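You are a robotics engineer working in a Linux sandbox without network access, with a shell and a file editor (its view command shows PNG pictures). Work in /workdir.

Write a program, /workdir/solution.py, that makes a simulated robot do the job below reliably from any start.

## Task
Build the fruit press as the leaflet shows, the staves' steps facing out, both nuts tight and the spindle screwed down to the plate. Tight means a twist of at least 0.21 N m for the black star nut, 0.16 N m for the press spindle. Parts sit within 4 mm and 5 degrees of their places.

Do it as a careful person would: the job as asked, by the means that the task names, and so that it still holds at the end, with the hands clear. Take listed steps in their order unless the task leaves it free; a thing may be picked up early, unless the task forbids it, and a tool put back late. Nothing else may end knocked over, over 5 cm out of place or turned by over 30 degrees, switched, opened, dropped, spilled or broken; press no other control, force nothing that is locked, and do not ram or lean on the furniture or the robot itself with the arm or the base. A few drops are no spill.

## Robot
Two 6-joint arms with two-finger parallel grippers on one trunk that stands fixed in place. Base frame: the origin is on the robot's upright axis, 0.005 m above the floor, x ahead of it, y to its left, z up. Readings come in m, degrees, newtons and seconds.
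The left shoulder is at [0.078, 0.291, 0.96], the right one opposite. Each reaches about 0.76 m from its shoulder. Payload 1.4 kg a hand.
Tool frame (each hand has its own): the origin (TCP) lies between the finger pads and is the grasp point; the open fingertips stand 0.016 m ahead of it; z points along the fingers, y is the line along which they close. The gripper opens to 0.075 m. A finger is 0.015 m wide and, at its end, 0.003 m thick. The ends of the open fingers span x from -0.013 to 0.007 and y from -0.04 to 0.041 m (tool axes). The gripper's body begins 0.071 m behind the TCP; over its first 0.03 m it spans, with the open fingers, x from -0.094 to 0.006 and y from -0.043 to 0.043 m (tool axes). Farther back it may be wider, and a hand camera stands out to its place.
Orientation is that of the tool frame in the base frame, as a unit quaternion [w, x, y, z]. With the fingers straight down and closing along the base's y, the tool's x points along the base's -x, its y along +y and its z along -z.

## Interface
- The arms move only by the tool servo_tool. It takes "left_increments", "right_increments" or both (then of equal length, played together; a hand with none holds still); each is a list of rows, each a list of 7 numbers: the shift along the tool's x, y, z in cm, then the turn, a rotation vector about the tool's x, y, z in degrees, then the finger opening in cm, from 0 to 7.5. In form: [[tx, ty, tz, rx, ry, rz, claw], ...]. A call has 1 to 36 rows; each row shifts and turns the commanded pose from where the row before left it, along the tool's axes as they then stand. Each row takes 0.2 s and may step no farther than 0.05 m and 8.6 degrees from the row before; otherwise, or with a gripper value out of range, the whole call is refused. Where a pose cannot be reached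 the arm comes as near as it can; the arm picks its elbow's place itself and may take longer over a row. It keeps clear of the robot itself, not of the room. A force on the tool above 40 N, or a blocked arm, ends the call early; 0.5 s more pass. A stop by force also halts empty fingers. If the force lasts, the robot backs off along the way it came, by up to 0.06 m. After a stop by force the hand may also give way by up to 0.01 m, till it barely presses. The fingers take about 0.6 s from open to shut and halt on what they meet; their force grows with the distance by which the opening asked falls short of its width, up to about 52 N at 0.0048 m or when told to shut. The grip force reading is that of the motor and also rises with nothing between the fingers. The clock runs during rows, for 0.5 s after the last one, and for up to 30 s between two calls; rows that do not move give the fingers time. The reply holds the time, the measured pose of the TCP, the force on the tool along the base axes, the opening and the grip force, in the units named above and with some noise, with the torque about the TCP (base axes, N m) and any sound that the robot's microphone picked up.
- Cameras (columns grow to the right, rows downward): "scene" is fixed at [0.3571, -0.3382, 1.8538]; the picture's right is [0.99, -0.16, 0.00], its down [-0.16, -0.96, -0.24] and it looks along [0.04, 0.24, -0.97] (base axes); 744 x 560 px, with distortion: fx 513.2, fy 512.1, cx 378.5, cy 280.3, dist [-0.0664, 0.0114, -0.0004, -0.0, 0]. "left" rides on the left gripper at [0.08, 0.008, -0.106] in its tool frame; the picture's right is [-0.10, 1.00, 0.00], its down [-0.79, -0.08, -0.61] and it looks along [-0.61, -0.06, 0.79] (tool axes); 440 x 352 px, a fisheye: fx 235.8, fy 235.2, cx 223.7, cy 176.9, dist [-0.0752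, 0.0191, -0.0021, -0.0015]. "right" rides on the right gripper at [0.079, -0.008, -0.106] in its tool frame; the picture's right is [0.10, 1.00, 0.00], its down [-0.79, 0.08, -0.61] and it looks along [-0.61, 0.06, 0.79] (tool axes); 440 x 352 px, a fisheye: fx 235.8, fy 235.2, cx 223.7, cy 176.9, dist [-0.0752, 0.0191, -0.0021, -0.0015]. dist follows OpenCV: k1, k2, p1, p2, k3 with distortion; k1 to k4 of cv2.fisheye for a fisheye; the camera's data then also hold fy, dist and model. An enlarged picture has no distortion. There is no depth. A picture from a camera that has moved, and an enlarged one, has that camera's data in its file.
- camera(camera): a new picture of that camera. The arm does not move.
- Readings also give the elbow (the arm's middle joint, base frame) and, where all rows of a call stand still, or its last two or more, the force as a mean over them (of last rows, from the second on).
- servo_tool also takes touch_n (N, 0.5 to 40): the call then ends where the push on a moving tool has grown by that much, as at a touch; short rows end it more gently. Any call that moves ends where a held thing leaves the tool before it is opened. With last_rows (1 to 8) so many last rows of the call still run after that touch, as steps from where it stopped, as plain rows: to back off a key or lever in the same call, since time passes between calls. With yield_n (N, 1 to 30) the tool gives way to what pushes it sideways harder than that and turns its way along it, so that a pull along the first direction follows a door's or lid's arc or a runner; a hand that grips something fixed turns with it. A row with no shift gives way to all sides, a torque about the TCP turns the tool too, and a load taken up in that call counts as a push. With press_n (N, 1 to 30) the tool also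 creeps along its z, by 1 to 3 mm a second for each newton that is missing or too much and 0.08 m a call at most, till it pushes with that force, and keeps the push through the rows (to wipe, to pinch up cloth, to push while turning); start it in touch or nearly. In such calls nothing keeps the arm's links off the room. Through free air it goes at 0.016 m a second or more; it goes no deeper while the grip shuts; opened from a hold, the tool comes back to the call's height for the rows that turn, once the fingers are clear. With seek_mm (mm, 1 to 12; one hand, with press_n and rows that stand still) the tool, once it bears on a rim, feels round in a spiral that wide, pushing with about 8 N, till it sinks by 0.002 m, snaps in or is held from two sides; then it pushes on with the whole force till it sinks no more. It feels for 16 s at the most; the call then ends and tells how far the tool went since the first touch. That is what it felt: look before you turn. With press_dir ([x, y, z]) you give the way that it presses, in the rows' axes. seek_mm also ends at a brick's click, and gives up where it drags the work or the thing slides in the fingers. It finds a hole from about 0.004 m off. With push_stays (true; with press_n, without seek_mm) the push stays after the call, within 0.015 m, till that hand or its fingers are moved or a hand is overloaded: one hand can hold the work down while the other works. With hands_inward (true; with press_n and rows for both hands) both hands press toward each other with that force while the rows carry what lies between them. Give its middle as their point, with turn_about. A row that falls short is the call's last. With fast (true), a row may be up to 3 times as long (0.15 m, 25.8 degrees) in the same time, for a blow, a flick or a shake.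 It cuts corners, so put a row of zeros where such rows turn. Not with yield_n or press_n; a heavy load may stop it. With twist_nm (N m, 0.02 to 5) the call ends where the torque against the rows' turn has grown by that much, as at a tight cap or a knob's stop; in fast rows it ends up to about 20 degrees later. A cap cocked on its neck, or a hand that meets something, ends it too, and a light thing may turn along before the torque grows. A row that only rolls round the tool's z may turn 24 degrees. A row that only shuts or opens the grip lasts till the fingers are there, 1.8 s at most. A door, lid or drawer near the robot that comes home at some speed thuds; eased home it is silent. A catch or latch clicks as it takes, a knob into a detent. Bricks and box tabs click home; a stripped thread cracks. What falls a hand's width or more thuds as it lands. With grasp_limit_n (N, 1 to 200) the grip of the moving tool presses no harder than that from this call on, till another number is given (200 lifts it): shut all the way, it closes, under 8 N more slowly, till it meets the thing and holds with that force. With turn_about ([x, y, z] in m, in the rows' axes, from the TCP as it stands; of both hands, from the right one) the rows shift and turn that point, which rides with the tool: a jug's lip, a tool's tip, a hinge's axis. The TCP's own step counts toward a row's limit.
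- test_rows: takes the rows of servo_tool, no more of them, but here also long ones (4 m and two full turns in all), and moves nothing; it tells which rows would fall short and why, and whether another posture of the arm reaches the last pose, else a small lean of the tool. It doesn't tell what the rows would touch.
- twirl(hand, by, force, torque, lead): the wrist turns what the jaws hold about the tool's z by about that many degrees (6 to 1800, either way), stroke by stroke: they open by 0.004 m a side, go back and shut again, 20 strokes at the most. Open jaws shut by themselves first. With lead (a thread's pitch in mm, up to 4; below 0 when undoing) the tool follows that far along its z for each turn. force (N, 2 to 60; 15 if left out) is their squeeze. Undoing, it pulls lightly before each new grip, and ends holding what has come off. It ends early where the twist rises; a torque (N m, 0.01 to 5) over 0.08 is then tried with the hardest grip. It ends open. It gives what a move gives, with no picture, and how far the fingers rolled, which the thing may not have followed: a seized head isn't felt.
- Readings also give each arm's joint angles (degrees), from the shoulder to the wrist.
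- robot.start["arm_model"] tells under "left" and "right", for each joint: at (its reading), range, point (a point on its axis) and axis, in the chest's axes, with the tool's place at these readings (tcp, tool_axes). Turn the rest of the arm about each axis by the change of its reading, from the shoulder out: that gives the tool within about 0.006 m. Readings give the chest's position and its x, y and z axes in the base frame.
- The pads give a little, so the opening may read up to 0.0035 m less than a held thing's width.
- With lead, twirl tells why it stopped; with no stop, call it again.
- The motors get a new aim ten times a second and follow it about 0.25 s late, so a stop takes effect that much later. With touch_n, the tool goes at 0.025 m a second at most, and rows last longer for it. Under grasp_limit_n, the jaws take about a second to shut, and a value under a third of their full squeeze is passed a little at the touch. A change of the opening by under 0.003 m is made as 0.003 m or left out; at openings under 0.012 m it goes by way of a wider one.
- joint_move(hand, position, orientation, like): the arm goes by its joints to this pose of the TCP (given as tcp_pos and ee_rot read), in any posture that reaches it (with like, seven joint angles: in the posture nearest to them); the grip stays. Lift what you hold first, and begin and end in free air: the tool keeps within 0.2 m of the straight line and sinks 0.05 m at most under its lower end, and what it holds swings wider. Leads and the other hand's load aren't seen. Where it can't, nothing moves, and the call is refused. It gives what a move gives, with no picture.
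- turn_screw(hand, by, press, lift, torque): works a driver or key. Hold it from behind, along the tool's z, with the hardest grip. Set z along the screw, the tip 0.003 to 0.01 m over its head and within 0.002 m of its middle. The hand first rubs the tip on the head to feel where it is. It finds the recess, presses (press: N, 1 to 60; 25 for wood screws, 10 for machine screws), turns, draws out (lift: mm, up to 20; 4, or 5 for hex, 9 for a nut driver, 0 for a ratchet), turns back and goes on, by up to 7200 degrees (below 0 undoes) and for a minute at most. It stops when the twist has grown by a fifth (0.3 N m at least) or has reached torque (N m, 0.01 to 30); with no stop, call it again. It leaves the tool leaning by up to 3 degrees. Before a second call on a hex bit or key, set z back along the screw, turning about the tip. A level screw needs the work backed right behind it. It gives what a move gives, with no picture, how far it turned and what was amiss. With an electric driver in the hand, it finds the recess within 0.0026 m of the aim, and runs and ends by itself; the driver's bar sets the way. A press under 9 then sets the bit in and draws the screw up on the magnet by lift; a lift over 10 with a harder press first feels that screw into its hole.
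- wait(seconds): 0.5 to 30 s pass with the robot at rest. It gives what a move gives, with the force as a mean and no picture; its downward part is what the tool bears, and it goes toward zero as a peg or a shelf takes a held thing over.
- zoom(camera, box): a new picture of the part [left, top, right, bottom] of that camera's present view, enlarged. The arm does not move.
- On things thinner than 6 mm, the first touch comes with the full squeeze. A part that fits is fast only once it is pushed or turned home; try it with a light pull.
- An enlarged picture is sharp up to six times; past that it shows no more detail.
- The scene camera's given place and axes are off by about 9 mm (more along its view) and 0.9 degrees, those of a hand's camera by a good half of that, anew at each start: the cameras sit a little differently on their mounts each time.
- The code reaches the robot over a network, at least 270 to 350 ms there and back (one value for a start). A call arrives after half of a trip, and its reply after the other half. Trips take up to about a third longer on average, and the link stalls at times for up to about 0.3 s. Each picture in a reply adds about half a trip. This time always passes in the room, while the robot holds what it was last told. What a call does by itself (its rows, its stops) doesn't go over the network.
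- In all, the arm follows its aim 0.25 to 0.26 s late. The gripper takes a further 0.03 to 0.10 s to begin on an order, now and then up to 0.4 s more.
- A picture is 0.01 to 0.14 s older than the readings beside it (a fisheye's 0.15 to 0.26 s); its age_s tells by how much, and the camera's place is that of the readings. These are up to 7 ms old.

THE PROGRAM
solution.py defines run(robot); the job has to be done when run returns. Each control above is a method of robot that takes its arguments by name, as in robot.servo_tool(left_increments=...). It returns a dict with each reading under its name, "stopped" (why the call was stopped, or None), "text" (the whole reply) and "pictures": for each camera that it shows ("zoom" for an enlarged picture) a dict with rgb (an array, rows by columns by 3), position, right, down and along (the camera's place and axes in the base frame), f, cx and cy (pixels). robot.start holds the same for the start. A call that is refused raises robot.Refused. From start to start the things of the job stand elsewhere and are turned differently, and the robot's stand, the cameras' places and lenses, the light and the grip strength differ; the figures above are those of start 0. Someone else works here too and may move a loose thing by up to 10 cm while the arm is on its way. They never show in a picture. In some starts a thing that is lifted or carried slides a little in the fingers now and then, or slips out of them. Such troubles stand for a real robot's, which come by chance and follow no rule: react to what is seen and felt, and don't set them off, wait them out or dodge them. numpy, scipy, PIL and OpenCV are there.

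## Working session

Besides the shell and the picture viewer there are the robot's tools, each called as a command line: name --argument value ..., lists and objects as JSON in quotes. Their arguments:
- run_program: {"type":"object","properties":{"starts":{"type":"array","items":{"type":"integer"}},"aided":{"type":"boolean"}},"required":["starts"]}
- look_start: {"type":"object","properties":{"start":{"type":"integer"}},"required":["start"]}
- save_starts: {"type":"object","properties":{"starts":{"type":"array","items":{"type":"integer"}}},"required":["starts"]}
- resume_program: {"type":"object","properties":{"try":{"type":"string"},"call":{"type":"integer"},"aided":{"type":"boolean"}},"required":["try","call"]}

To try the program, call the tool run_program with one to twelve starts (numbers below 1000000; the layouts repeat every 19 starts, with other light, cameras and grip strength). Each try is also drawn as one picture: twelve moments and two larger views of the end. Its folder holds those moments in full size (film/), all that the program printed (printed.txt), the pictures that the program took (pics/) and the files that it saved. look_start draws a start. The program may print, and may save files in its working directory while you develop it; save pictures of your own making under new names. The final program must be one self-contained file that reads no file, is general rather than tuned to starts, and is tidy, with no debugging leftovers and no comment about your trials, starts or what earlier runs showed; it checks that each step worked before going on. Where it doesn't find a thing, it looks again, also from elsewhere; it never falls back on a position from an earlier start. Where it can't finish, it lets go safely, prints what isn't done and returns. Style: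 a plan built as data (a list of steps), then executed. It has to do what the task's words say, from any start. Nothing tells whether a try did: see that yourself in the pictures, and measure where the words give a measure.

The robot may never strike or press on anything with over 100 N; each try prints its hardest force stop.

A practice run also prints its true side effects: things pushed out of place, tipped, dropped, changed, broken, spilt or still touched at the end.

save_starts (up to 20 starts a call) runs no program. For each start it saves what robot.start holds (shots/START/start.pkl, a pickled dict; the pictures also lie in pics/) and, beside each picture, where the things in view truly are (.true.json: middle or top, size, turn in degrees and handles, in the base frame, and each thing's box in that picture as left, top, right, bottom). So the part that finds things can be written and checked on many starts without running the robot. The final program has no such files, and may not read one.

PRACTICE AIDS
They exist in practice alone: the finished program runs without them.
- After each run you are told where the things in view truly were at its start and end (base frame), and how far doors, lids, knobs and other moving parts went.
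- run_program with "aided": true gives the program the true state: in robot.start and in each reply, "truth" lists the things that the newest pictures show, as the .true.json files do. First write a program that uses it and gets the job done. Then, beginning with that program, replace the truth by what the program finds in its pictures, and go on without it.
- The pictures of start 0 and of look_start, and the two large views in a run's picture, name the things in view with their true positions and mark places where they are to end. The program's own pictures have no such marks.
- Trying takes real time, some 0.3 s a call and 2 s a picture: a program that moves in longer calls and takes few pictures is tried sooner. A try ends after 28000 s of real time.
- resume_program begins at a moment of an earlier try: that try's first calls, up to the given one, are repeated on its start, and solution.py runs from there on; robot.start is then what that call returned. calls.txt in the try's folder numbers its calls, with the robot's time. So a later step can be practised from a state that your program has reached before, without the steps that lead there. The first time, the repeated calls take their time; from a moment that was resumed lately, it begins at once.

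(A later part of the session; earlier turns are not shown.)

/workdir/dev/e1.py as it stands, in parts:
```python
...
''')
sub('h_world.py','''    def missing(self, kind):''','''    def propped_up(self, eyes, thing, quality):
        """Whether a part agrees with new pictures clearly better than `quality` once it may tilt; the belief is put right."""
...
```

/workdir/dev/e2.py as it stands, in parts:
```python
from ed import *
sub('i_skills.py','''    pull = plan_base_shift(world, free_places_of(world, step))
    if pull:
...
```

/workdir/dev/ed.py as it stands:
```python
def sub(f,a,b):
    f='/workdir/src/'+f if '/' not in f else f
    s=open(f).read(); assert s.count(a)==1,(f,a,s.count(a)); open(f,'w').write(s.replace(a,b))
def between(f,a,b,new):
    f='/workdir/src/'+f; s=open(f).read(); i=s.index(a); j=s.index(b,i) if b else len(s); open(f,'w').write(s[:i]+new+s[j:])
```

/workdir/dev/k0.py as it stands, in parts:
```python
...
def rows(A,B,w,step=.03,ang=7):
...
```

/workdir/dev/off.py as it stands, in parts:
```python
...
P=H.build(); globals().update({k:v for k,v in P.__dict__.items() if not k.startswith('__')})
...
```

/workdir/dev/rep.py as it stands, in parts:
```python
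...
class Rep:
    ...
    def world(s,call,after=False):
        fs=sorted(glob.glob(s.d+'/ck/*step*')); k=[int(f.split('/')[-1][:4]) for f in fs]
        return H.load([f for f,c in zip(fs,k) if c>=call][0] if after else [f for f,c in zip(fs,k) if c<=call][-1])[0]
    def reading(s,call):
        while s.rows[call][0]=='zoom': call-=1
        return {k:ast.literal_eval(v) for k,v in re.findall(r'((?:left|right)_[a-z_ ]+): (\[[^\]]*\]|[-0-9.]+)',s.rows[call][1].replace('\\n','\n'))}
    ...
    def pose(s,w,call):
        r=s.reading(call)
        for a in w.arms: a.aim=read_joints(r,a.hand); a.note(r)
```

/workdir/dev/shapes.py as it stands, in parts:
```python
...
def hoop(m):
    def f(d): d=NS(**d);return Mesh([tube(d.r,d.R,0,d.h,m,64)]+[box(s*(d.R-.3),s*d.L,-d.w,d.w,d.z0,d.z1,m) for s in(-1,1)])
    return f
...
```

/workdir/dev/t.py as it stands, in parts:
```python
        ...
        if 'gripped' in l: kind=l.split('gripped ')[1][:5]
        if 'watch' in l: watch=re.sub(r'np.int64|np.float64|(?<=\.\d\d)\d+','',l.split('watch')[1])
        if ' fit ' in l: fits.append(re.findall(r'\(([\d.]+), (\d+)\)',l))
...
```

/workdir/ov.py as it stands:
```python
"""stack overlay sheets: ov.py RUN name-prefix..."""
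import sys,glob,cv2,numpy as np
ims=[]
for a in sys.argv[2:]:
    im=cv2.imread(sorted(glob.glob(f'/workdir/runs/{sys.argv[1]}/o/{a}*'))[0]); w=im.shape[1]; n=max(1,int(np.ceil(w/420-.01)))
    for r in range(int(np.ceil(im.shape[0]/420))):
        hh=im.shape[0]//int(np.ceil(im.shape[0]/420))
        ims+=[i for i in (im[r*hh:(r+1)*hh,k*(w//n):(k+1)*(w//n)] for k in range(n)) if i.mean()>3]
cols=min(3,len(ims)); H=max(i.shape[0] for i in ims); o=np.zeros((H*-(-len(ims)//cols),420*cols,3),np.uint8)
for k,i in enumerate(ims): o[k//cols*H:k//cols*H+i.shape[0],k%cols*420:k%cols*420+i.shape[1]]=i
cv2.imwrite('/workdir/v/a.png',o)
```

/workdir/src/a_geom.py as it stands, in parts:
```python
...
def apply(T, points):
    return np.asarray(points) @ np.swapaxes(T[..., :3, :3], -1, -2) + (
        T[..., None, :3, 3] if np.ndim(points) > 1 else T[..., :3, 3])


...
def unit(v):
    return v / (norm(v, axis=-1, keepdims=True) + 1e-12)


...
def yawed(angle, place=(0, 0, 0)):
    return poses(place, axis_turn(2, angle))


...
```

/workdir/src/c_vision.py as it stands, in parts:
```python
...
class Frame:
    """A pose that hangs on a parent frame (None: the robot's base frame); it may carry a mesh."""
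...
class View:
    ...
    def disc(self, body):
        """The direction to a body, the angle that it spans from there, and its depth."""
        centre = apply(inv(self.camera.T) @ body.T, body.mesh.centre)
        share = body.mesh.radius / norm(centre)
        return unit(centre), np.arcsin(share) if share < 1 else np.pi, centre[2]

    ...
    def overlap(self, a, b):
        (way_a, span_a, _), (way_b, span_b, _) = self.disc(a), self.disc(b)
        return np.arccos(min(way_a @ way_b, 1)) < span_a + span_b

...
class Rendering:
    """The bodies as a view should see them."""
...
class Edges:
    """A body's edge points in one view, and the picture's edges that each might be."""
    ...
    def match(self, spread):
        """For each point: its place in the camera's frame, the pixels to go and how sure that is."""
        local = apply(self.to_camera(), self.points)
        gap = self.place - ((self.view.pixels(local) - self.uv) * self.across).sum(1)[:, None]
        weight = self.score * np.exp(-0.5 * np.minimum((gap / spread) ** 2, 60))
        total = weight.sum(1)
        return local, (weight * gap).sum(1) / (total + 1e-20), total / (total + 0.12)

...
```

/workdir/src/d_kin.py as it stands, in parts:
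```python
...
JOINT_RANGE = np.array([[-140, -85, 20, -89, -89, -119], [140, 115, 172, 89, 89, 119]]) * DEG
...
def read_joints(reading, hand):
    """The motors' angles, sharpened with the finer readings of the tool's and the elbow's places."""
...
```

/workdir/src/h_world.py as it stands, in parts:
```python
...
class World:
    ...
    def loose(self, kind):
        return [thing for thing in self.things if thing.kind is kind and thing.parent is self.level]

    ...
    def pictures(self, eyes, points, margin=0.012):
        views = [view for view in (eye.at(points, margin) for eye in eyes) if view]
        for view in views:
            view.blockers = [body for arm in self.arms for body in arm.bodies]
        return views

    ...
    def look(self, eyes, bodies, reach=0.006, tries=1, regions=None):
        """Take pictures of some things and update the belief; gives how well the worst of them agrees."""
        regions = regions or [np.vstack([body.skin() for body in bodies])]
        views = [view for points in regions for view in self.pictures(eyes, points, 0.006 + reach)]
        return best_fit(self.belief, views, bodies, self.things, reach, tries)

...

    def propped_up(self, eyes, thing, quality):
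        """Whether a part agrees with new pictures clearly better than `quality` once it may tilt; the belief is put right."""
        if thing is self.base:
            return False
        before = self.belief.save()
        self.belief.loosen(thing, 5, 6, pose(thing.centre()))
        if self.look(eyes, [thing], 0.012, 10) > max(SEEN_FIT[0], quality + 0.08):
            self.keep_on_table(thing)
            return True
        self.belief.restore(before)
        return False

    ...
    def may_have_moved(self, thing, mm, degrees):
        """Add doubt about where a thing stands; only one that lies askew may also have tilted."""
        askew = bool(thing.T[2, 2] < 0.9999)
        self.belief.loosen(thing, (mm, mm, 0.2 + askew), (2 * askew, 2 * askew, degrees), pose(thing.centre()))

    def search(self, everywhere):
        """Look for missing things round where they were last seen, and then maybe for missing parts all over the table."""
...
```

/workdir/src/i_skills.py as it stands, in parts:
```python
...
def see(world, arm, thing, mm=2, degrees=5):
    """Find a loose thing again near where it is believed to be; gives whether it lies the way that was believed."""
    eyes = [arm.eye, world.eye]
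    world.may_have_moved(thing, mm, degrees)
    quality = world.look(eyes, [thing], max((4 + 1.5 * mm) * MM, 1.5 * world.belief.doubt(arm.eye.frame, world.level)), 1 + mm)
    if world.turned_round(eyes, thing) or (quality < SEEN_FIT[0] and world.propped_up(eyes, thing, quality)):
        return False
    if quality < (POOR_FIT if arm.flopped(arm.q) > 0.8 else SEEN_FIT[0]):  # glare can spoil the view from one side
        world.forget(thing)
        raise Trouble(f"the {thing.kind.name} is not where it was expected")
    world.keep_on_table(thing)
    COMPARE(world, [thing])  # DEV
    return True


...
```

```bash
cd /workdir; ./tr 047 150 12 | sed 's/insert[_a-z]*:[0-9]*, //g; s/fetch:[0-9]*, //'
```

```text
== 1035 real 4773 cpu 150 MB 431
[1860 3227] The press is built.
== 1036 real 5664 cpu 414 MB 410
[881 1442] TROUBLE the black hoop round the staves feet the black hoop is not where it was expected take:167, free_part:118, dr
   1x[917 1497] searched [0.65 0.4 0.78] 2 []
[1076 1802] TROUBLE the steel hoop on the staves steps stopped in row 7 (left hand): the held thing left the tool take:167, fre
   1x[1102 1845] searched [0.47 0.6 0.78] 2 []
[1126 1902] TROUBLE the steel hoop on the staves steps stopped in row 6 (left hand): the held thing left the tool take:167, fre
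   1x[1149 1933] searched [0.58 0.54 0.78] 2 []
[1208 2057] TROUBLE the steel hoop on the staves steps stopped in row 7 (right hand): the held thing left the tool take:167, fr
   1x[1231 2090] searched [ 0.55 -0.16 0.78] 2 []
[1240 2090] suspect nut 0.036 137.7 [ 0.14 -0.49 0. ]
   1x[1264 2132] searched [0.54 0.55 0.78] 2 []
[2314 4105] The press is built.
== 1037 real 1981 cpu 113 MB 347
[854 1328] TROUBLE the steel hoop on the staves steps the fingers did not close properly on the steel hoop take:170, pick_up:78
[883 1376] TROUBLE the steel hoop on the staves steps the fingers did not close properly on the steel hoop take:170, pick_up:78
[906 1408] TROUBLE the steel hoop on the staves steps the fingers did not close properly on the steel hoop take:170, pick_up:78
[931 1443] TROUBLE the steel hoop on the staves steps the fingers did not close properly on the steel hoop take:170, pick_up:78
[953 1474] TROUBLE the steel hoop on the staves steps the fingers did not close properly on the steel hoop take:170, pick_up:78
[978 1508] TROUBLE the steel hoop on the staves steps the fingers did not close properly on the steel hoop take:170, pick_up:78
[999 1537] TROUBLE the steel hoop on the staves steps the fingers did not close properly on the steel hoop take:170, pick_up:78
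[1023 1572] TROUBLE the steel hoop on the staves steps the fingers did not close properly on the steel hoop take:170, pick_up:7
[1046 1605] TROUBLE the steel hoop on the staves steps the fingers did not close properly on the steel hoop take:170, pick_up:7
[1099 1683] TROUBLE the steel hoop on the staves steps the fingers did not close properly on the steel hoop take:170, pick_up:7
[1122 1715] TROUBLE the steel hoop on the staves steps the fingers did not close properly on the steel hoop take:170, pick_up:7
[1145 1747] TROUBLE the steel hoop on the staves steps the fingers did not close properly on the steel hoop take:170, pick_up:7
== 1038 real 4448 cpu 138 MB 449
[1830 3102] The press is built.
== 1039 real 4426 cpu 141 MB 458
[756 1063] TROUBLE the steel hoop on the staves steps stopped in row 10 (right hand): the held thing left the tool come:201, mo
   1x[779 1098] searched [ 0.72 -0.11 0.77] 2 []
[933 1301] suspect black hoop 0.379 71.0 [1.32 0.11 0. ]
[1748 2911] The press is built.
== 1040 real 4875 cpu 157 MB 407
[1895 3010] suspect stave 0.202 81.6 [ 3.46 -0.79 0. ]
[1948 3081] The press is built.
== 1041 real 4957 cpu 1622 MB 372
[955 1428] TROUBLE the steel hoop on the staves steps stopped in row 24 (right hand): the held thing left the tool come:201, mo
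   1x[983 1471] searched [ 0.63 -0.12 0.78] 2 [steel hoop]
[995 1471] suspect stave 0.302 142.45 [ 0.28 -2.6 0. ]
[999 1513] suspect stave 0.332 140.45 [-1.48 -0.83 0. ]
[1003 1522] suspect stave 0.29 136.55 [-2.51 -1.54 0. ]
   13x[1307 2263] searched [ 0.75 -0.57 0.76] 2 [steel hoop]
[1307 2263] TROUBLE the steel hoop on the staves steps no hand can bring the stave to its place take:167, fre
   1x[1320 2263] searched [ 1.16 -0.46 0.78] 0 [stave, steel hoop]
[1332 2263] suspect stave 0.468 153.95 [-5.19 -4.63 0. ]
[1336 2346] suspect stave 0.347 156.15 [ 1.54 -2.46 0. ]
   12x[1615 3039] searched [ 0.75 -0.57 0.76] 2 [stave]
[1615 3039] TROUBLE stave 8 no stave is to be seen take:164]
== 1042 real 5283 cpu 142 MB 368
[2005 3489] The press is built.
== 1043 real 4558 cpu 138 MB 416
[1426 2452] TROUBLE the second nut tight the fingers did not close properly on the nut tighten:105]
[1765 3114] The press is built.
== 1044 real 4950 cpu 224 MB 453
[883 1379] TROUBLE the black hoop round the staves feet the black hoop is not where it was expected take:170, pick_up:77, reach
   1x[910 1424] searched [0.67 0.18 0.78] 2 []
[2086 3521] The press is built.
== 1045 real 5719 cpu 237 MB 370
[142 228] suspect plate 0.036 413.15 [ 0.88 -1.5 0. ]
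   1x[164 268] searched [ 0.67 -0.33 0.78] 2 []
[1126 1899] TROUBLE the steel hoop on the staves steps the steel hoop is not where it was expected take:167, free_part:118, dra
   1x[1159 1952] searched [ 0.69 -0.33 0.78] 2 []
[2325 4189] The press is built.
== 1046 real 4761 cpu 158 MB 443
[1623 2738] !! servo_tool None [heard: thud]
[1628 2739] TROUBLE the spindle in its thread the spindle is not where it was expected start_thread:56, take:170, pick_up:77, reach_for:36,
   1x[1653 2785] searched [ 0.59 -0.46 0.78] 2 []
[1938 3318] The press is built.
```

```bash
cd /workdir; grep "plan steel\|gripped" runs/047_start1037/log.txt | sed 's/np.int64//g' | cut -c1-90 | tail -42 | awk '/plan/{p=$(NF-4)" "$(NF-3)" lean "$(NF-1); next} {print $0, p; p=""}'; ./lr 047_start1046 1590 1630; ./lr 047_start1043 1412 1427
```

```text
[746 1156]   gripped black hoop 31 9.2 9.5 0.001 
[825 1282]   gripped steel hoop 202 2.6 2.6 0.01 right 202 lean 48
[853 1327]   gripped steel hoop 30 8.6 0.0 1.001 right 30 lean 42
[882 1374]   gripped steel hoop 30 8.6 0.0 1.002 right 30 lean 42
[905 1406]   gripped steel hoop 28 8.6 0.0 1.002 right 28 lean 30
[930 1441]   gripped steel hoop 27 8.6 0.0 1.002 right 27 lean 24
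[952 1472]   gripped steel hoop 31 8.6 0.0 1.002 right 31 lean 48
[977 1507]   gripped steel hoop 27 8.6 0.0 1.002 right 27 lean 24
[998 1536]   gripped steel hoop 31 8.6 0.0 1.001 right 31 lean 48
[1022 1571]   gripped steel hoop 22 8.6 0.0 1.002 right 22 lean -6
[1045 1604]   gripped steel hoop 23 8.6 0.0 1.0 right 23 lean 0
[1068 1637]   gripped steel hoop 40 2.6 3.7 0.001 right 40 lean -12
[1098 1681]   gripped steel hoop 29 8.6 0.0 1.001 right 29 lean 36
[1121 1713]   gripped steel hoop 27 8.6 0.0 1.001 right 27 lean 24
[1144 1746]   gripped steel hoop 29 8.6 0.0 1.001 right 29 lean 36
[1166 1776]   gripped steel hoop 27 8.6 0.0 1.001 right 27 lean 24
[1190 1811]   gripped steel hoop 22 8.6 0.0 1.002 right 22 lean -6
[1214 1846]   gripped steel hoop 39 2.6 4.4 0.001 right 39 lean -18
[1242 1890]   gripped steel hoop 28 8.6 0.0 1.001 right 28 lean 30
1590 settle [4.33 1.06 -2.75 0.77 -1.09 -0.36] 2.07
1591 settle [-0.53 0.58 -4.69 0.23 0.51 -0.42] 2.36
1592 settle [1.21 0.45 -0.4 0.95 -1.33 0.76] 0.73
1595 stroke 23 54.35 0.39 0.43 [0.01 -0.1 0.1 ] 27.0
1596 stroke 23 11.0 0.35 0.39 [0.11 -0.09 0.22] 27.0
1597 stroke 23 11.0 0.32 0.36 [0.16 0.25 0.25] 27.0
1598 stroke 23 11.0 0.28 0.32 [0.22 0.2 0.33] 27.0
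1599 stroke 23 1.93 0.27 0.31 [0.24 0.12 0.34] 27.0
1601 settle [0.62 -2.76 -3.24 0.5 -2.19 1.69] 2.03
1602 settle [-0.62 0.54 -0.3 0.26 -0.24 0.7 ] 0.35
1605 stroke 24 11.0 0.23 0.27 [-0.03 -0.08 0.43] 28.3
1606 stroke 24 11.0 0.2 0.24 [-0.28 -0.07 0.3 ] 28.8
1611 seen [-0.02 -0. 0.22 0.01 0.03 -104.81] 0.34 |1x 3 (0.68, 278) (0.79, 210)
1621 CHECKPOINT step17 real 3998 cpu 140 MB 434 |1x 1 (0.82, 161)
1621 plan spindle 2.22 [(0), (12)] right 160 lean 24 2
1623 !! servo_tool None ['heard: thud']
1628 Setback with the spindle in its thread: the spindle is not where it was expected |13x 2 (0.06, 257)
1628 TROUBLE the spindle in its thread the spindle is not where it was expected ['run:86', 'start_thread:56', 'fetch:183', 'take:170', 'pick_up:77', '
1414 stroke 16 89.39 2.49 2.48 [0.02 0.1 -0.04] 27.3
1416 settle [32.01 -2.13 31.61 -8.19 -9.72 1.87] 19.55
1417 settle [32.41 -2.31 31.99 -7.75 -9.71 1.55] 19.75
1418 settle [32.28 -2.43 32. -7.74 -9.71 1.55] 19.74
1419 settle [32.35 -2.51 32.03 -7.59 -9.73 1.45] 19.76
1420 settle [32.16 -2.28 31.89 -7.29 -9.64 1.32] 19.64
1421 settle [32.26 -2.13 31.94 -7.34 -9.6 1.28] 19.68
1422 settle [32.37 -2.32 32.11 -7.07 -9.69 1.11] 19.77
1423 settle [32.41 -2.33 32.12 -7.08 -9.67 1.09] 19.77
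1424 settle [32.47 -2.32 32.07 -7.12 -9.61 1.03] 19.76
1426 Setback with the second nut tight: the fingers did not close properly on the nut
1426 TROUBLE the second nut tight the fingers did not close properly on the nut ['run:86', 'tighten:105']
```

```bash
cd /workdir; ./lr 047_start1041 925 1010; ls runs/047_start1041/o | awk '$1>="0950" && $1<"1010"' | tr '\n' ' '; python ov.py 047_start1041 0999 1003 1007
```

```text
928 CHECKPOINT step10 real 1686 cpu 145 MB 372
928 plan steel hoop 2.13 [(0), (1)] right 10 lean 36 2
933 settle [-5.38 3.72 -22.47 0.43 1.61 -0.01] 3.45 |1x 2 (0.77, 373)
934 settle [-3.2 1.37 -12.53 -0.28 0.74 -0.15] 1.91
935 settle [2.43 2.15 3.86 -0.58 -1. -0.06] 1.29
936 settle [-4.64 -0.87 1.39 0.08 0.64 -0.28] 1.61
937 settle [-2.35 1.77 2.57 0.32 0.05 0.14] 0.89
939 settle [-14.61 -1.19 -12.95 -0.13 4.34 -0.62] 11.37 |1x 1 (0.63, 174)
940 settle [-14.59 -0.49 -13.01 -0.07 4.51 -0.49] 11.48
941 settle [-14.2 0.88 -12.63 -0.06 4.42 -0.39] 11.36
942 settle [-14.44 0.21 -12.72 -0.08 4.52 -0.46] 11.39
943 settle [-14.37 -0.02 -12.8 -0.03 4.5 -0.46] 11.37
944 settle [-13.75 0.88 -12.84 -0.02 4.6 -0.38] 11.31
945 settle [-13.92 1.37 -12.9 0.11 4.67 -0.3 ] 11.50
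946 settle [-13.93 0.08 -12.97 -0.02 4.62 -0.02] 11.30
947 settle [-12.69 0.66 -12.87 -0.03 4.45 -0.04] 10.89
948 gripped steel hoop 10 8.6 9.1 0.01
953 in hand [7.24 0.18 8.32 0.74 11.94 0.43] |3x 2 (0.69, 479)
954 !! servo_tool stopped in row 24 (right hand): the held thing left the tool; the commanded pose is now the measured one ['stopped in row 24 (right 
955 Setback with the steel hoop on the staves' steps: stopped in row 24 (right hand): the held thing left the tool; the commanded pose is now the meas
955 TROUBLE the steel hoop on the staves' steps stopped in row 24 (right hand): the held thing left the tool; the commanded pose is now the measured o
983 searched [0.63 -0.12 0.78] 2 ['steel hoop'] |1x 1 (0.71, 250)
983 CHECKPOINT search real 1800 cpu 171 MB 372
995 suspect stave 0.30 142.45 [0.28 -2.6 0. ]
999 checked stave True True [-0.83 0.7 -0.09 0.09 0.03 0.08] |4x 2 (0.47, 40) (0.72, 440)
999 suspect stave 0.33 140.45 [-1.48 -0.83 0. ]
1003 checked stave True True [-0.28 0.04 0.06 0.05 0.08 -0.27] |4x 2 (0.48, 48) (0.75, 345)
1003 suspect stave 0.29 136.55 [-2.51 -1.54 0. ]
1007 checked stave False True [-0.55 0.23 -0.25 -0.06 -0.03 0.35] |4x 2 (0.22, 105) (0.74, 411)
0951_140.jpg 0951_141.jpg 0953_142.jpg 0961_143.jpg 0999_144.jpg 0999_145.jpg 0999_146.jpg 0999_147.jpg 1003_148.jpg 1003_149.jpg 1003_150.jpg 1003_151.jpg 1007_152.jpg 1007_153.jpg 1007_154.jpg 1007_155.jpg 
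```

View /workdir/v/a.png

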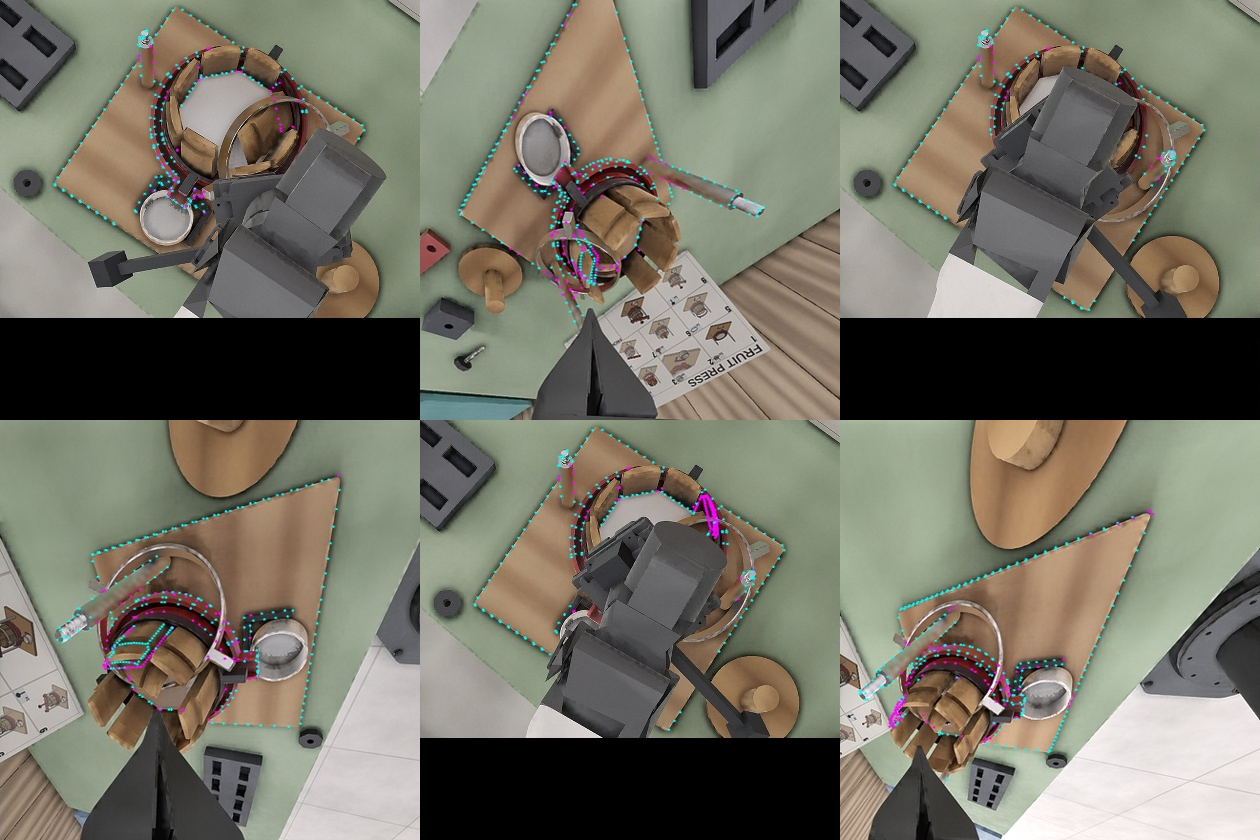

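```bash
cd /workdir; ./lr 047_start1037 810 884; ls runs/047_start1037/o | awk '$1>="0820" && $1<"0890"' | tr '\n' ' '
```

```text
813 settle [1.84 0.61 -10.67 -0.44 0.23 -1.17] 1.55 |1x 2 (0.71, 281)
814 settle [1.77 -2.05 -0.43 0.3 0.11 -0.93] 1.00
816 settle [-3.07 1.44 -8.92 0.37 0.93 -0.02] 6.01 |1x 1 (0.7, 219)
817 settle [-4.63 2.17 -7.34 0.87 1.57 -0.45] 5.73
818 settle [-4.46 3.22 -7.15 0.82 1.82 -0.15] 5.63
819 settle [-4.6 2.79 -7.09 0.85 1.94 -0.21] 5.64
820 settle [-4.4 3.92 -6.78 0.97 2.07 -0.06] 5.53
821 settle [-4.35 3.68 -6.83 1. 2.22 -0.09] 5.53
822 settle [-4.66 2.57 -6.85 1.2 2.28 -0.61] 5.60
823 settle [-4.8 3.26 -6.66 1.07 2.43 -0.34] 5.61
824 settle [-5.07 2.36 -6.79 1. 2.5 -0.43] 5.74
825 gripped steel hoop 202 2.6 2.6 0.01
828 in hand [6.48 0.03 2.65 2.58 1.35 1.59] |2x 2 (0.58, 282)
833 settle [5. -2.54 5.94 -1.18 -1.09 0.54] 2.60 |1x 2 (0.63, 477)
834 settle [1.39 -4.79 3.05 -1.24 0.07 -0.8 ] 1.93
835 settle [1.73 -2.3 3.66 -0.63 -0.34 -0.24] 1.37
836 settle [0.91 -1.18 2.52 -0.34 -0.12 -0.26] 0.81
842 plan steel hoop 0.0 [(0), (2)] right 30 lean 42 2 |1x 2 (0.72, 407)
847 settle [2.74 -3.73 -8.31 -0.37 -0.28 0.38] 1.87 |1x 2 (0.71, 326)
848 settle [-1.74 0.15 0.48 0.52 0.55 0.22] 0.65
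850 settle [-3.77 -1.59 -0.39 -0.55 0.84 -0.44] 3.08 |1x 1 (0.69, 171)
851 settle [-1.55 -0.81 0.25 -0.14 0.02 -0.07] 1.32
852 settle [-0.79 0.34 -0.06 0.09 -0.07 0.23] 0.49
853 gripped steel hoop 30 8.6 0.0 1.00
854 Setback with the steel hoop on the staves' steps: the fingers did not close properly on the steel hoop
854 TROUBLE the steel hoop on the staves' steps the fingers did not close properly on the steel hoop ['run:86', 'insert:319', 'fetch:183', 'take:170',
871 CHECKPOINT step10 real 1568 cpu 91 MB 347 |1x 1 (0.74, 236)
871 plan steel hoop 0.0 [(0), (2)] right 30 lean 42 2
876 settle [-0.15 -1.34 -7.64 -0.01 0.27 1.6 ] 1.31 |1x 2 (0.74, 318)
877 settle [-0.21 -0.8 0.14 -0.66 0.64 -0.06] 0.51
879 settle [-1.1 0.85 -1.77 0.24 0.08 -0.14] 1.32 |1x 1 (0.69, 165)
880 settle [-1.31 0.66 -1.86 0.21 0.07 -0.14] 1.40
881 settle [-0.07 0.76 -1.26 0.11 -0.15 0.02] 0.92
882 gripped steel hoop 30 8.6 0.0 1.00
883 Setback with the steel hoop on the staves' steps: the fingers did not close properly on the steel hoop
883 TROUBLE the steel hoop on the staves' steps the fingers did not close properly on the steel hoop ['run:86', 'insert:319', 'fetch:183', 'take:170',
0828_130.jpg 0828_131.jpg 0832_132.jpg 0842_133.jpg 0847_134.jpg 0850_135.jpg 0865_136.jpg 0876_137.jpg 0879_138.jpg 0889_139.jpg 
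```

```bash
cd /workdir; python ov.py 047_start1037 0842 0847 0850 0879
```

```text
(no output)
```

View /workdir/v/a.png

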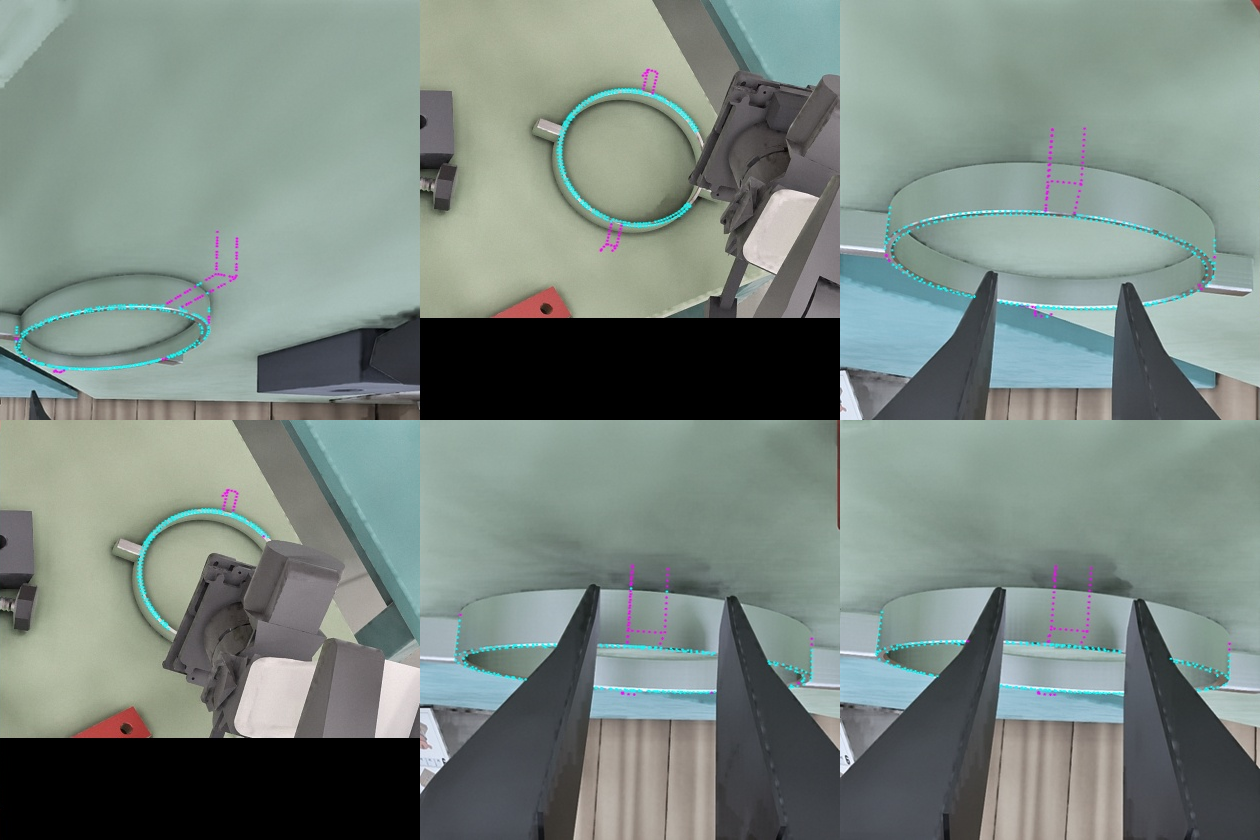

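```bash
cd /workdir; cat src/g_find.py
```

```text
# ---------------------------------------------------------------- finding things by their colours

CELL, CORNER, CELLS, BORDER = 0.004, np.array([0.0, -0.9]), (300, 450), 80


def tumbled(kind):
    """Sets of poses, one for each height, in which a dropped part may stand or lie on other things."""
    rests = [rest for rest in kind.rests if rest[2, 0] <= 0 <= rest[2, 1]]
    slopes = [0 * X] + [slope * DEG * axis for slope in (-30, -14, 14, 30) for axis in (X, Y)]
    leaning = [pose(turn=slope) @ rest for rest in rests for slope in slopes]
    return [[shifted(T, (height * MM - apply(T, kind.skin)[:, 2].min()) * Z) for T in ways]
            for ways, heights in (([UPRIGHT], (14, 26)), (leaning, (0, 14, 27, 56, 78, 120, 157))) for height in heights]


class Evidence:
    """What the colours in some views say of each place over the table, leaving out what known things explain."""

    def __init__(self, views, height):
        self.views, self.height, self.levels, self.looks = views, height, {}, []
        for view in views:
            looks = [likeness(SHADE * view.colour, material) for material in range(len(LOOKS))]
            grey = np.clip(SHADE * view.colour[..., 0] * 70 + 180, 0, 255).astype(np.uint8)
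            ground = cv2.medianBlur(grey, 2 * int(0.012 * view.f / norm(view.camera.T[:3, 3] - view.on_level(view.size / 2, height))) + 3)
            looks[STEEL] = np.minimum(cv2.blur(cv2.absdiff(grey, ground), (3, 3)) / np.float32(10), 1) * (1 - np.maximum(looks[WOOD], looks[RED]))
            looks = [cv2.convertScaleAbs(look, alpha=255) for look in looks]
            looks[BLACK] = looks[GREY] = np.maximum(looks[BLACK], looks[GREY])
            self.looks.append(looks)
        self.open = [np.full(view.size[::-1], 255, np.uint8) for view in views]
        for view in views:
            self.explain(view.blockers, [view])

    def explain(self, bodies, views):
        self.levels = {}
        for view, looks, unexplained in zip(self.views, self.looks, self.open):
            for body in (body for body in bodies if view in views and view.shows(body)):
                local = apply(inv(view.camera.T) @ body.T, body.mesh.points)
                corners = np.clip(view.pixels(local), -2e4, 2e4).astype(np.int32)[body.mesh.faces]
                ahead = local[body.mesh.faces, 2].min(1) > 0.005
                brush = np.ones((2 * int(0.002 * view.f / max(local[:, 2].mean(), 0.15)) + 3,) * 2, np.uint8)
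                for material in np.unique(body.mesh.material):
                    mask = np.zeros(unexplained.shape, np.uint8)
                    for triangle in corners[ahead & (body.mesh.material == material)]:
                        cv2.fillConvexPoly(mask, triangle, 1)
                    fits = 255 if material in (STEEL, WHITE) else cv2.dilate(looks[material], brush)
                    cv2.multiply(unexplained, 255 - cv2.dilate(mask, brush) * fits, unexplained, 1 / 255)

    def level(self, material, z):
        """For each cell, from -1 to 1, how much the place at height `z` over the table looks like a material."""
        key = material, round(z / 0.006)
        if key not in self.levels:
            total = np.zeros((*CELLS, 2), np.float32)
            cells = np.array([[0, CELL, CORNER[0]], [CELL, 0, CORNER[1]], [0, 0, self.height + key[1] * 0.006], [0, 0, 1]])
            for view, looks, unexplained in zip(self.views, self.looks, self.open):
                lens = np.array([[view.f, 0, view.middle[0], 0], [0, view.f, view.middle[1], 0], [0, 0, 1, 0]])
                look, weight = np.float32([looks[material], unexplained]) / 255
                total += cv2.warpPerspective(cv2.merge([(2 * look - 1) * weight, weight]),
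                                             lens @ inv(view.camera.T) @ cells, CELLS[::-1], flags=cv2.WARP_INVERSE_MAP | cv2.INTER_LINEAR)
            self.levels[key] = np.pad(total[..., 0] / (total[..., 1] + 0.7), BORDER)
        return self.levels[key]

    def votes(self, kind, T):
        """The places that should, and those just beside them that should not, look like a thing in a pose."""
        points, normals, materials = kind.samples
        own = apply(T, points)
        beside = own + 0.011 * unit((normals @ T[:3, :3].T + 0.1 * (own - own.mean(0))) * (1, 1, 0))
        outside = kind.distance(apply(inv(T), beside)) > 0.006
        for places, wanted, weight in ((own, materials, 1.0), (beside[outside], materials[outside], -0.4)):
            for place, material in zip(places, wanted):
                yield *np.round(place[:2] / CELL).astype(int) + BORDER, self.level(material, place[2]), weight / len(places)

    def score(self, kind, T):
        return float(sum(level[i, j] * weight for i, j, level, weight in self.votes(kind, shifted(T, -np.r_[CORNER, self.height]))))

    def candidates(self, kind, rests, count, table, yaws=None):
        """The likeliest poses of a kind of thing on the table, each with its score."""
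        step = min(0.012 / kind.mesh.radius, 20 * DEG)
        options = [T for rest in rests for T in (kind.yaws(rest, step) if yaws is None else yawed(yaws) @ rest)]
        best, choice = np.full(CELLS, -np.inf, np.float32), np.zeros(CELLS, int)
        for number, T in enumerate(options):
            score = np.zeros(CELLS, np.float32)
            for i, j, level, weight in self.votes(kind, T):
                cv2.scaleAdd(level[i:i + CELLS[0], j:j + CELLS[1]], weight, score, score)
            choice[score > best] = number
            best = np.maximum(best, score)
        peaks = np.argwhere((best == ndimage.maximum_filter(best, 7)) & (best != 0))
        places = np.c_[CORNER + CELL * peaks, np.full(len(peaks), self.height)]
        order = np.argsort(-best[tuple(peaks.T)])
        order = order[(np.abs(apply(inv(table), places[order])[:, :2]) < (0.38, 0.66)).all(1)]
        return [(best[tuple(peaks[k])], shifted(options[choice[tuple(peaks[k])]], places[k])) for k in order[:count]]

    def table(self):
        """The pose of the table's top: the rectangle of its size that holds the most green."""
        green = cv2.resize(np.maximum(self.level(TABLE, 0), -0.05), None, fx=0.5, fy=0.5, interpolation=cv2.INTER_AREA)
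        size = tuple(int(side / (2 * CELL)) for side in np.ptp(BENCH.mesh.points, axis=0)[1::-1])
        options = []
        for yaw in range(-70, 71):
            M = cv2.getRotationMatrix2D((green.shape[1] / 2, green.shape[0] / 2), -yaw, 1)
            sums = cv2.blur(cv2.warpAffine(green, M, green.shape[::-1]), size, borderType=cv2.BORDER_CONSTANT)
            _, score, _, place = cv2.minMaxLoc(sums)
            cell = (cv2.invertAffineTransform(M) @ (*place, 1))[::-1] * 2 - BORDER
            options.append((score, yaw, (*(CORNER + CELL * cell), self.height)))
        _, yaw, place = max(options)
        return yawed(yaw * DEG, place)
```

```bash
cd /workdir; grep -h "^\[\(93[3-9]\|94[0-3]\) .*nudge" runs/047_start1041/log.txt | sed 's/  */ /g' | cut -c1-130; cd dev; cat > t_1041.py <<'E'
from rep import *
print(JOINT_RANGE/DEG)
for run,calls in (('047_start1041',(931,937,938,940,941,947)),('047_start1037',(814,815,817,824)),('047_start1043',(1414,1415,1416,1417,1424,1425))):
    R=Rep(run)
    for c in calls:
        r=R.reading(c); h='left' if 'left_incr' in R.rows[c][1][:30] or "'left'" in R.rows[c][1][:30] else 'right'
        m=re.search(r"\} ['\"](.*?)time_s",R.rows[c][1])
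        print(run[9:],c,h,read_joints(r,h)/DEG,r[h+'_contact_force'],r[h+'_torque'],m and m[1][:150])
E
python t_1041.py; sed -n '/^def inverse/,$p' ../src/d_kin.py
```

```text
[934 1392] nudge [ 0. 2.12 0. 0. -0.67 0.14] [ 0.01 0.98 0.09 -0.11 -0.56 0.21]
[935 1394] nudge [0. 1.15 0. 0. 0. 0. ] [-0.09 1.19 0.55 -0.03 -0.05 -0.04]
[936 1395] nudge [ 0.32 0. 0. -0.67 0.38 0. ] [ 0.38 -0.02 0.08 -1.73 0.48 0.02]
[937 1397] nudge [0. 0. 0. 1.07 0.42 0. ] [-0.07 0.01 0.01 0.5 0.42 0.04]
[940 1402] nudge [0. 0. 1.23 2.51 1.18 0. ] [-0.02 -0.38 0.84 -0.66 0.1 0.03]
[941 1404] nudge [0. 0. 1.25 2.5 0.95 0. ] [-0.08 0.05 -0.05 0.08 -0. -0.03]
[942 1406] nudge [0. 0. 1.25 2.42 0.5 0. ] [-0.01 -0.11 0.25 -0.25 -0.09 0. ]
[943 1407] nudge [0. 0. 1.22 2.51 0.73 0. ] [ 0.02 -0.06 0.09 -0.03 0.07 0. ]
[[-140.  -85.   20.  -89.  -89. -119.]
 [ 140.  115.  172.   89.   89.  119.]]
1041 931 right [ -8.72  73.64  28.59  43.78 -17.07 -27.4 ] [-0.2, 0.5, -0.1] [-0.02, -0.02, -0.01] 
1041 937 right [ -8.48  75.81  29.32  42.4  -16.79 -27.18] [-2.3, -0.2, -0.2] [0.0, -0.09, -0.01] 
1041 938 right [ -8.43  75.31  34.99  33.27 -17.97 -27.2 ] [14.5, -2.4, 2.5] [0.04, 0.07, 0.0] 
1041 940 right [ -8.45  74.94  35.83  32.61 -17.87 -27.17] [10.4, -1.0, 2.2] [0.03, 0.04, 0.0] 
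1041 941 right [ -8.53  74.99  35.78  32.69 -17.88 -27.2 ] [3.7, 0.0, 1.3] [0.06, 0.03, 0.01] 
1041 947 right [ -8.55  73.91  38.    31.4  -17.69 -26.89] [-10.5, 2.4, -0.2] [0.05, -0.09, 0.03] 
1037 814 right [-5.08 67.8  52.74 36.33 41.8  47.78] [0.5, -0.6, 0.3] [0.05, 0.04, 0.04] 
1037 815 right [-5.3  71.47 50.57 34.57 42.1  48.6 ] [-6.8, -0.1, 1.1] [-0.02, -0.06, 0.01] 
1037 817 right [-5.28 71.19 52.02 32.23 42.29 47.88] [3.0, -0.3, 0.7] [-0.07, 0.03, 0.0] 
1037 824 right [-5.29 70.49 53.89 30.09 42.3  47.81] [-0.8, -0.4, 0.7] [-0.04, 0.03, 0.03] 
1043 1414 left [-21.15  54.8   52.68  12.98  51.6   29.4 ] [3.5, -0.4, 0.7] [0.02, 0.1, -0.04] 
1043 1415 left [-21.15  54.8   52.68  12.98  51.6   29.4 ] [1.1, -0.1, 0.9] [0.0, 0.03, -0.05] 
1043 1416 left [-44.66  51.77  59.97  16.88 -51.13 -23.29] [-7.9, 0.9, 0.9] [0.08, 0.19, -0.23] 
1043 1417 left [-44.66  51.74  60.    17.09 -51.31 -23.99] [-14.9, 8.0, -1.6] [0.03, 0.1, -0.28] 
1043 1424 left [-44.66  51.82  59.78  17.47 -51.5  -24.92] [-13.2, 6.1, -2.5] [0.05, 0.05, -0.13] 
1043 1425 left [-44.86  52.04  59.44  17.93 -51.25 -24.9 ] [-0.3, -1.0, 1.2] [-0.24, -0.06, -0.11] 
def inverse(T):
    """Joint angles for tool poses; a pose out of reach gives an elbow at the end of its range."""
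    R = T[..., :3, :3]
    centre = T[..., :3, 3] - R @ TCP
    yaw = bearing(centre)
    R = axis_turn(2, -yaw) @ R
    total = np.arctan2(R[..., 0, 2], R[..., 2, 2]) % (2 * np.pi)
    swing = -np.arcsin(np.clip(R[..., 1, 2], -1, 1))
    roll = np.arctan2(R[..., 1, 0], R[..., 1, 1])
    out = norm(centre[..., :2], axis=-1) - OFFSET - WRIST * np.sin(total)
    up = centre[..., 2] - WRIST * np.cos(total)
    bend = np.arccos(np.clip((out ** 2 + up ** 2 - UPPER ** 2 - FORE ** 2) / (2 * UPPER * FORE), -1, np.cos(JOINT_RANGE[0, 2] - FORE_BEND)))
    shoulder = np.arctan2(out, up) - np.arctan2(FORE * np.sin(bend), UPPER + FORE * np.cos(bend))
    elbow = bend + FORE_BEND
    return np.stack([yaw, shoulder, elbow, total - shoulder - elbow, swing, roll], -1)


def in_range(q):
    return ((q > JOINT_RANGE[0] + DEG) & (q < JOINT_RANGE[1] - DEG)).all()


def awkwardness(q):
    """A cost that grows toward the joints' ends, and is infinite where too little room is left to steer."""
    room = np.minimum(q - JOINT_RANGE[0], JOINT_RANGE[1] - q) / DEG
    cost = (np.maximum(1 - room / [30, 30, 30, 20, 45, 25], 0) ** 2 * [1, 1, 4, 1, 3, 1]).sum(-1)
    return np.where((room > [3, 3, 4, 4, 10, 4]).all(-1), cost, np.inf)


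def weight_torque(q):
    chain = links(q)
    masses = ((1, 1.3, JOINT_PLACES[2] / 2), (2, 1.0, JOINT_PLACES[3] / 2), (3, 0.45, JOINT_PLACES[4] / 2),
              (5, 1.15, (0.007, 0, 0.066)))
    return sum(-9.81 * mass * jacobian(chain, apply(chain[k], at))[2] * (np.arange(6) <= k) for k, mass, at in masses)


def read_pose(reading, hand):
    w, x, y, z = reading[hand + "_ee_rot"]
    return pose(reading[hand + "_tcp_pos"], Rotation.from_quat([x, y, z, w]).as_matrix())


def read_joints(reading, hand):
    """The motors' angles, sharpened with the finer readings of the tool's and the elbow's places."""
    q = (np.delete(reading[hand + "_joint angles"], 2) * DEG - READING_ZERO) * MIRROR[hand]
    chain, T = READING_ROOT[hand] @ links(q), read_pose(reading, hand)
    tool, elbow = chain[6, :3, 3], chain[2, :3, 3]
    J = np.vstack([jacobian(chain, tool), jacobian(chain, elbow)[:3] * (np.arange(6) < 2), np.eye(6)])
    miss = np.r_[T[:3, 3] - tool, rotvec(T[:3, :3] @ chain[6, :3, :3].T), reading[hand + "_elbow"] - elbow, np.zeros(6)]
    weight = 1 / np.repeat([0.1, 0.9, 0.3, 0.6, 0.6], 3)
    return q + np.linalg.lstsq(J * weight[:, None], miss * weight, rcond=None)[0]
```

```bash
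cd /workdir/dev; cat > e3.py <<'E'
from ed import *
sub('h_world.py','''    def propped_up(''','''    def lugs_elsewhere(self, eyes, hoop):
        """Whether new pictures show a hoop's lugs at another place round its ring; the belief is put right."""
        yaws, views = np.arange(-90, 90, 2) * DEG, self.pictures(eyes, apply(hoop.T, hoop.mesh.radius * unit(hoop.kind.skin)))
        scores = np.zeros(len(yaws))
        for view in views:
            others = [body for body in (*self.things, *view.blockers) if body is not hoop and view.overlap(body, hoop)]
            spread = 0.0009 * view.f / view.disc(hoop)[2]
            for k, yaw in enumerate(yaws):
                turned_hoop = Frame(hoop.T @ yawed(yaw), None, hoop.mesh)
                edges = Edges(Rendering(view, [turned_hoop, *others]), turned_hoop, int(2 * spread) + 3, 2000)
                on_lugs = norm(edges.points[:, :2], axis=1) > hoop.mesh.radius - 0.02
                scores[k] += (edges.match(spread)[2] - 0.3)[on_lugs] @ edges.worth[on_lugs] / spread
        LOG("  lugs", round(scores[np.abs(yaws) < 5 * DEG].max(), 1), round(scores[np.abs(yaws) > 5 * DEG].max(), 1), yaws[scores.argmax()] / DEG)  # DEV
        if scores.max() < scores[np.abs(yaws) < 5 * DEG].max() + 2:
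            return False
        hoop.put(hoop.T @ yawed(yaws[scores.argmax()]), hoop.parent)
        return True

    def propped_up(''')
E
python e3.py; cat > t_lugs.py <<'E'
from rep import *
from multiprocessing import Pool
def one(d):
    run=d.split('/')[-1]; out=[]; log=open(d+'/log.txt').read(); R=None
    for tag,kind in (('step9',BLACK_HOOP),('step10',STEEL_HOOP)):
        for m in list(re.finditer(r'\[(\d+) \d+\] CHECKPOINT '+tag+r' [^\n]*\n\[\d+ \d+\]   plan '+kind.name,log))[:2]:
            R=R or Rep(run); c0=int(m[1]); w=R.world(c0); c=c0+1
            while R.rows[c][0]!='zoom': R.pose(w,c); c+=1
            if R.rows[c+1][0]!='zoom': continue
            t=w.loose(kind)[0]; vs=[R.view(w,k) for k in (c,c+1)]; w.pictures=lambda *a:vs
            arm=[a for a in w.arms if a.hand==vs[0].cam][0]
            P.LOG=lambda *a:out.append(f'{run[9:]}{kind.name[0]} {a[1]}/{a[2]}'+(f' @{a[3]:.0f}' if abs(a[3])>1 else '')) if 'lugs' in a[0] else None
            w.may_have_moved(t,2,5)
            if w.look([],[t],.007,3)>.5: t0=time.time(); w.lugs_elsewhere([],t); dt=time.time()-t0
    return '; '.join(out)
if __name__=='__main__':
    t0=time.time(); print('; '.join(Pool(2).map(one,sorted(glob.glob('/workdir/runs/04[367]_*'))))); print(time.time()-t0)
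E
python t_lugs.py
```

```text
1012b 35.9/-0.5; 1012s 16.5/4.9; 1013s 8.7/24.7 @6; ; 1015s 32.1/6.9; 1016b 32.4/-2.7; 1016s 20.9/4.0; 1017b 42.4/-0.5; 1017s 15.3/0.2; ; 1019b 55.6/10.5; 1019s 21.2/3.7; 1020b 29.5/-1.0; 1021b 40.3/2.9; 1021s 40.5/8.7; 1022s 6.3/14.1 @-6; 1022s 5.1/16.3 @-8; 1023b 45.1/0.3; 1023s 16.0/1.9; 1024b 32.7/-0.9; 1024s 24.4/4.0; 1025b 33.1/-3.9; 1025s 25.3/3.6; 1026b 32.7/-3.7; 1026s 28.7/5.1; 1027b 22.7/0.0; 1027s 27.0/4.3; 1028b 36.7/-4.6; 1028s 29.0/6.1; 1029b 15.0/5.5; 1029b 24.2/1.7; 1029s 20.7/5.4; 1029s 22.9/4.8; 1030b 14.4/3.8; 1030s 34.3/5.7; 1031b 42.8/0.1; 1031s 16.6/3.6; 1032s 22.7/7.8; 1033b 30.0/-3.0; 1033s 10.8/2.3; 1033s 25.3/5.2; 1034b 28.2/-0.4; 1034s 30.6/1.5; 2003s 34.5/3.6; 1035b 31.5/-3.8; 1035s 11.5/1.0; ; 1037b 29.0/-2.4; 1037s -8.3/11.1 @84; 1037s -7.4/20.8 @82; 1038b 39.6/1.6; 1038s 20.3/1.8; 1039b 35.2/4.1; 1039s 12.6/4.2; 1039s 19.2/4.9; 1040b 41.9/-0.9; 1040s 31.9/5.9; 1041s 1.6/19.3 @-8; 1042b 38.3/0.5; 1042s 26.2/6.3; 1043b 29.8/-3.9; 1043s 22.2/2.5; 1044s 32.6/3.9; ; 1046b 37.6/-0.3; 1046s 20.5/1.7
49.672109842300415
```

```bash
cd /workdir/dev; cat > e4.py <<'E'
from ed import *
sub('h_world.py','''        if scores.max() < scores[np.abs(yaws) < 5 * DEG].max() + 2:
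            return False
        hoop.put(hoop.T @ yawed(yaws[scores.argmax()]), hoop.parent)
        return True
''','''        yaw = yaws[np.argmax(scores + 2 * (np.abs(yaws) < DEG) + 3 * (np.abs(yaws) < 11 * DEG))]
        hoop.put(hoop.T @ yawed(yaw), hoop.parent)
        return abs(yaw) > 5 * DEG
''')
sub('i_skills.py','''    COMPARE(world, [thing])  # DEV
    return True
''','''    COMPARE(world, [thing])  # DEV
    return not (thing.kind in HOOPS and world.lugs_elsewhere(eyes, thing))
''')
E
python e4.py; cat > t_stat.py <<'E'
import glob,re,numpy as np
n=0
for d in sorted(glob.glob('/workdir/runs/04[3-7]_*')):
    L=[l for l in open(d+'/log.txt') if 'nudge' not in l and ' fit ' not in l]
    for i,l in enumerate(L):
        if 'gripped' in l and 'settle' in L[i-1]:
            n+=1; s=float(L[i-1].split()[-1]); m=np.array(re.search(r'settle \[(.*?)\]',L[i-1])[1].split(),float)
            h=np.array(re.search(r'hand \[(.*?)\]',L[i+1])[1].split(),float) if 'in hand' in L[i+1] else np.zeros(6)
            if s>2.2 or np.linalg.norm(h[:3])>5:
                nx=next((x for x in L[i+1:] if 'TROUBLE' in x or 'gripped' in x or 'CHECK' in x),'')
                print(d[14:].replace('_start',' '),*l.split()[3:-3],'s',round(s,1),m[:3].round().astype(int),'hand',h.round().astype(int),'TROUBLE' if 'TROUBLE' in nx else '')
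print(n)
E
python t_stat.py
```

```text
043 1019 spindle 177 s 3.2 [-2 -2 -4] hand [ 3  0  4  1 -1  0] 
043 1022 steel hoop 10 s 10.7 [ -8   3 -15] hand [0 0 0 0 0 0] TROUBLE
044 2022 stave 734 s 0.8 [-1 -1 -1] hand [-5  2  3 12  0 16] 
044 26 plate 369 s 5.1 [ 5 -3  7] hand [-7  0 -3  0 -1  0] 
044 27 stave 732 s 0.4 [0 0 0] hand [ -3  -3   2 -23   1 -33] 
044 27 stave 10 s 3.6 [0 4 2] hand [ 1  0 -2 -1 -1  0] 
044 37 cup 49 s 1.0 [2 1 0] hand [-4  0  3  0  0  0] 
045 1018 stave 828 s 1.0 [ 0 -2  0] hand [-15  -3  10 -20  -1 -35] 
045 26 stave 396 s 14.7 [ 7  3 23] hand [0 0 0 0 0 0] TROUBLE
045 26 stave 1228 s 1.3 [-1  0 -2] hand [12 -2 15  1 18  0] TROUBLE
045 49 stave 33 s 1.0 [ 0 -1 -1] hand [ 6  0  3  0 -1  0] 
045 49 stave 733 s 0.8 [ 1  0 -1] hand [-7  4  8 27  1 30] 
045 8 stave 34 s 0.7 [ 1  0 -1] hand [ -1  -3   4 -52   2 -22] 
046 1025 stave 16 s 1.3 [ 0  1 -2] hand [  0  -9   1 -27   0  -9] 
046 1028 cup 429 s 1.1 [1 0 1] hand [-4  0  2  0  1  0] 
046 1029 stave 15 s 5.4 [ 0  2 -8] hand [ 7  0  5  0 -1 -1] 
046 1029 stave 27 s 0.8 [-1  0 -1] hand [ 5  0  5  0 -1  0] 
046 1030 stave 52 s 0.7 [-1 -1  0] hand [8 0 6 0 2 1] TROUBLE
046 1033 spindle 57 s 4.2 [-5  2 -2] hand [ 1  0  1 -9  0 10] 
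047 1037 steel hoop 202 s 5.7 [-5  2 -7] hand [6 0 3 3 1 2] 
047 1041 steel hoop 10 s 10.9 [-13   1 -13] hand [ 7  0  8  1 12  0] TROUBLE
047 1044 stave 16 s 0.6 [-1  0  0] hand [ -3  -9   0 -27  -1  -9] 
047 1045 stave 45 s 0.9 [ 1 -1  0] hand [3 0 8 0 1 0] 
1035
```

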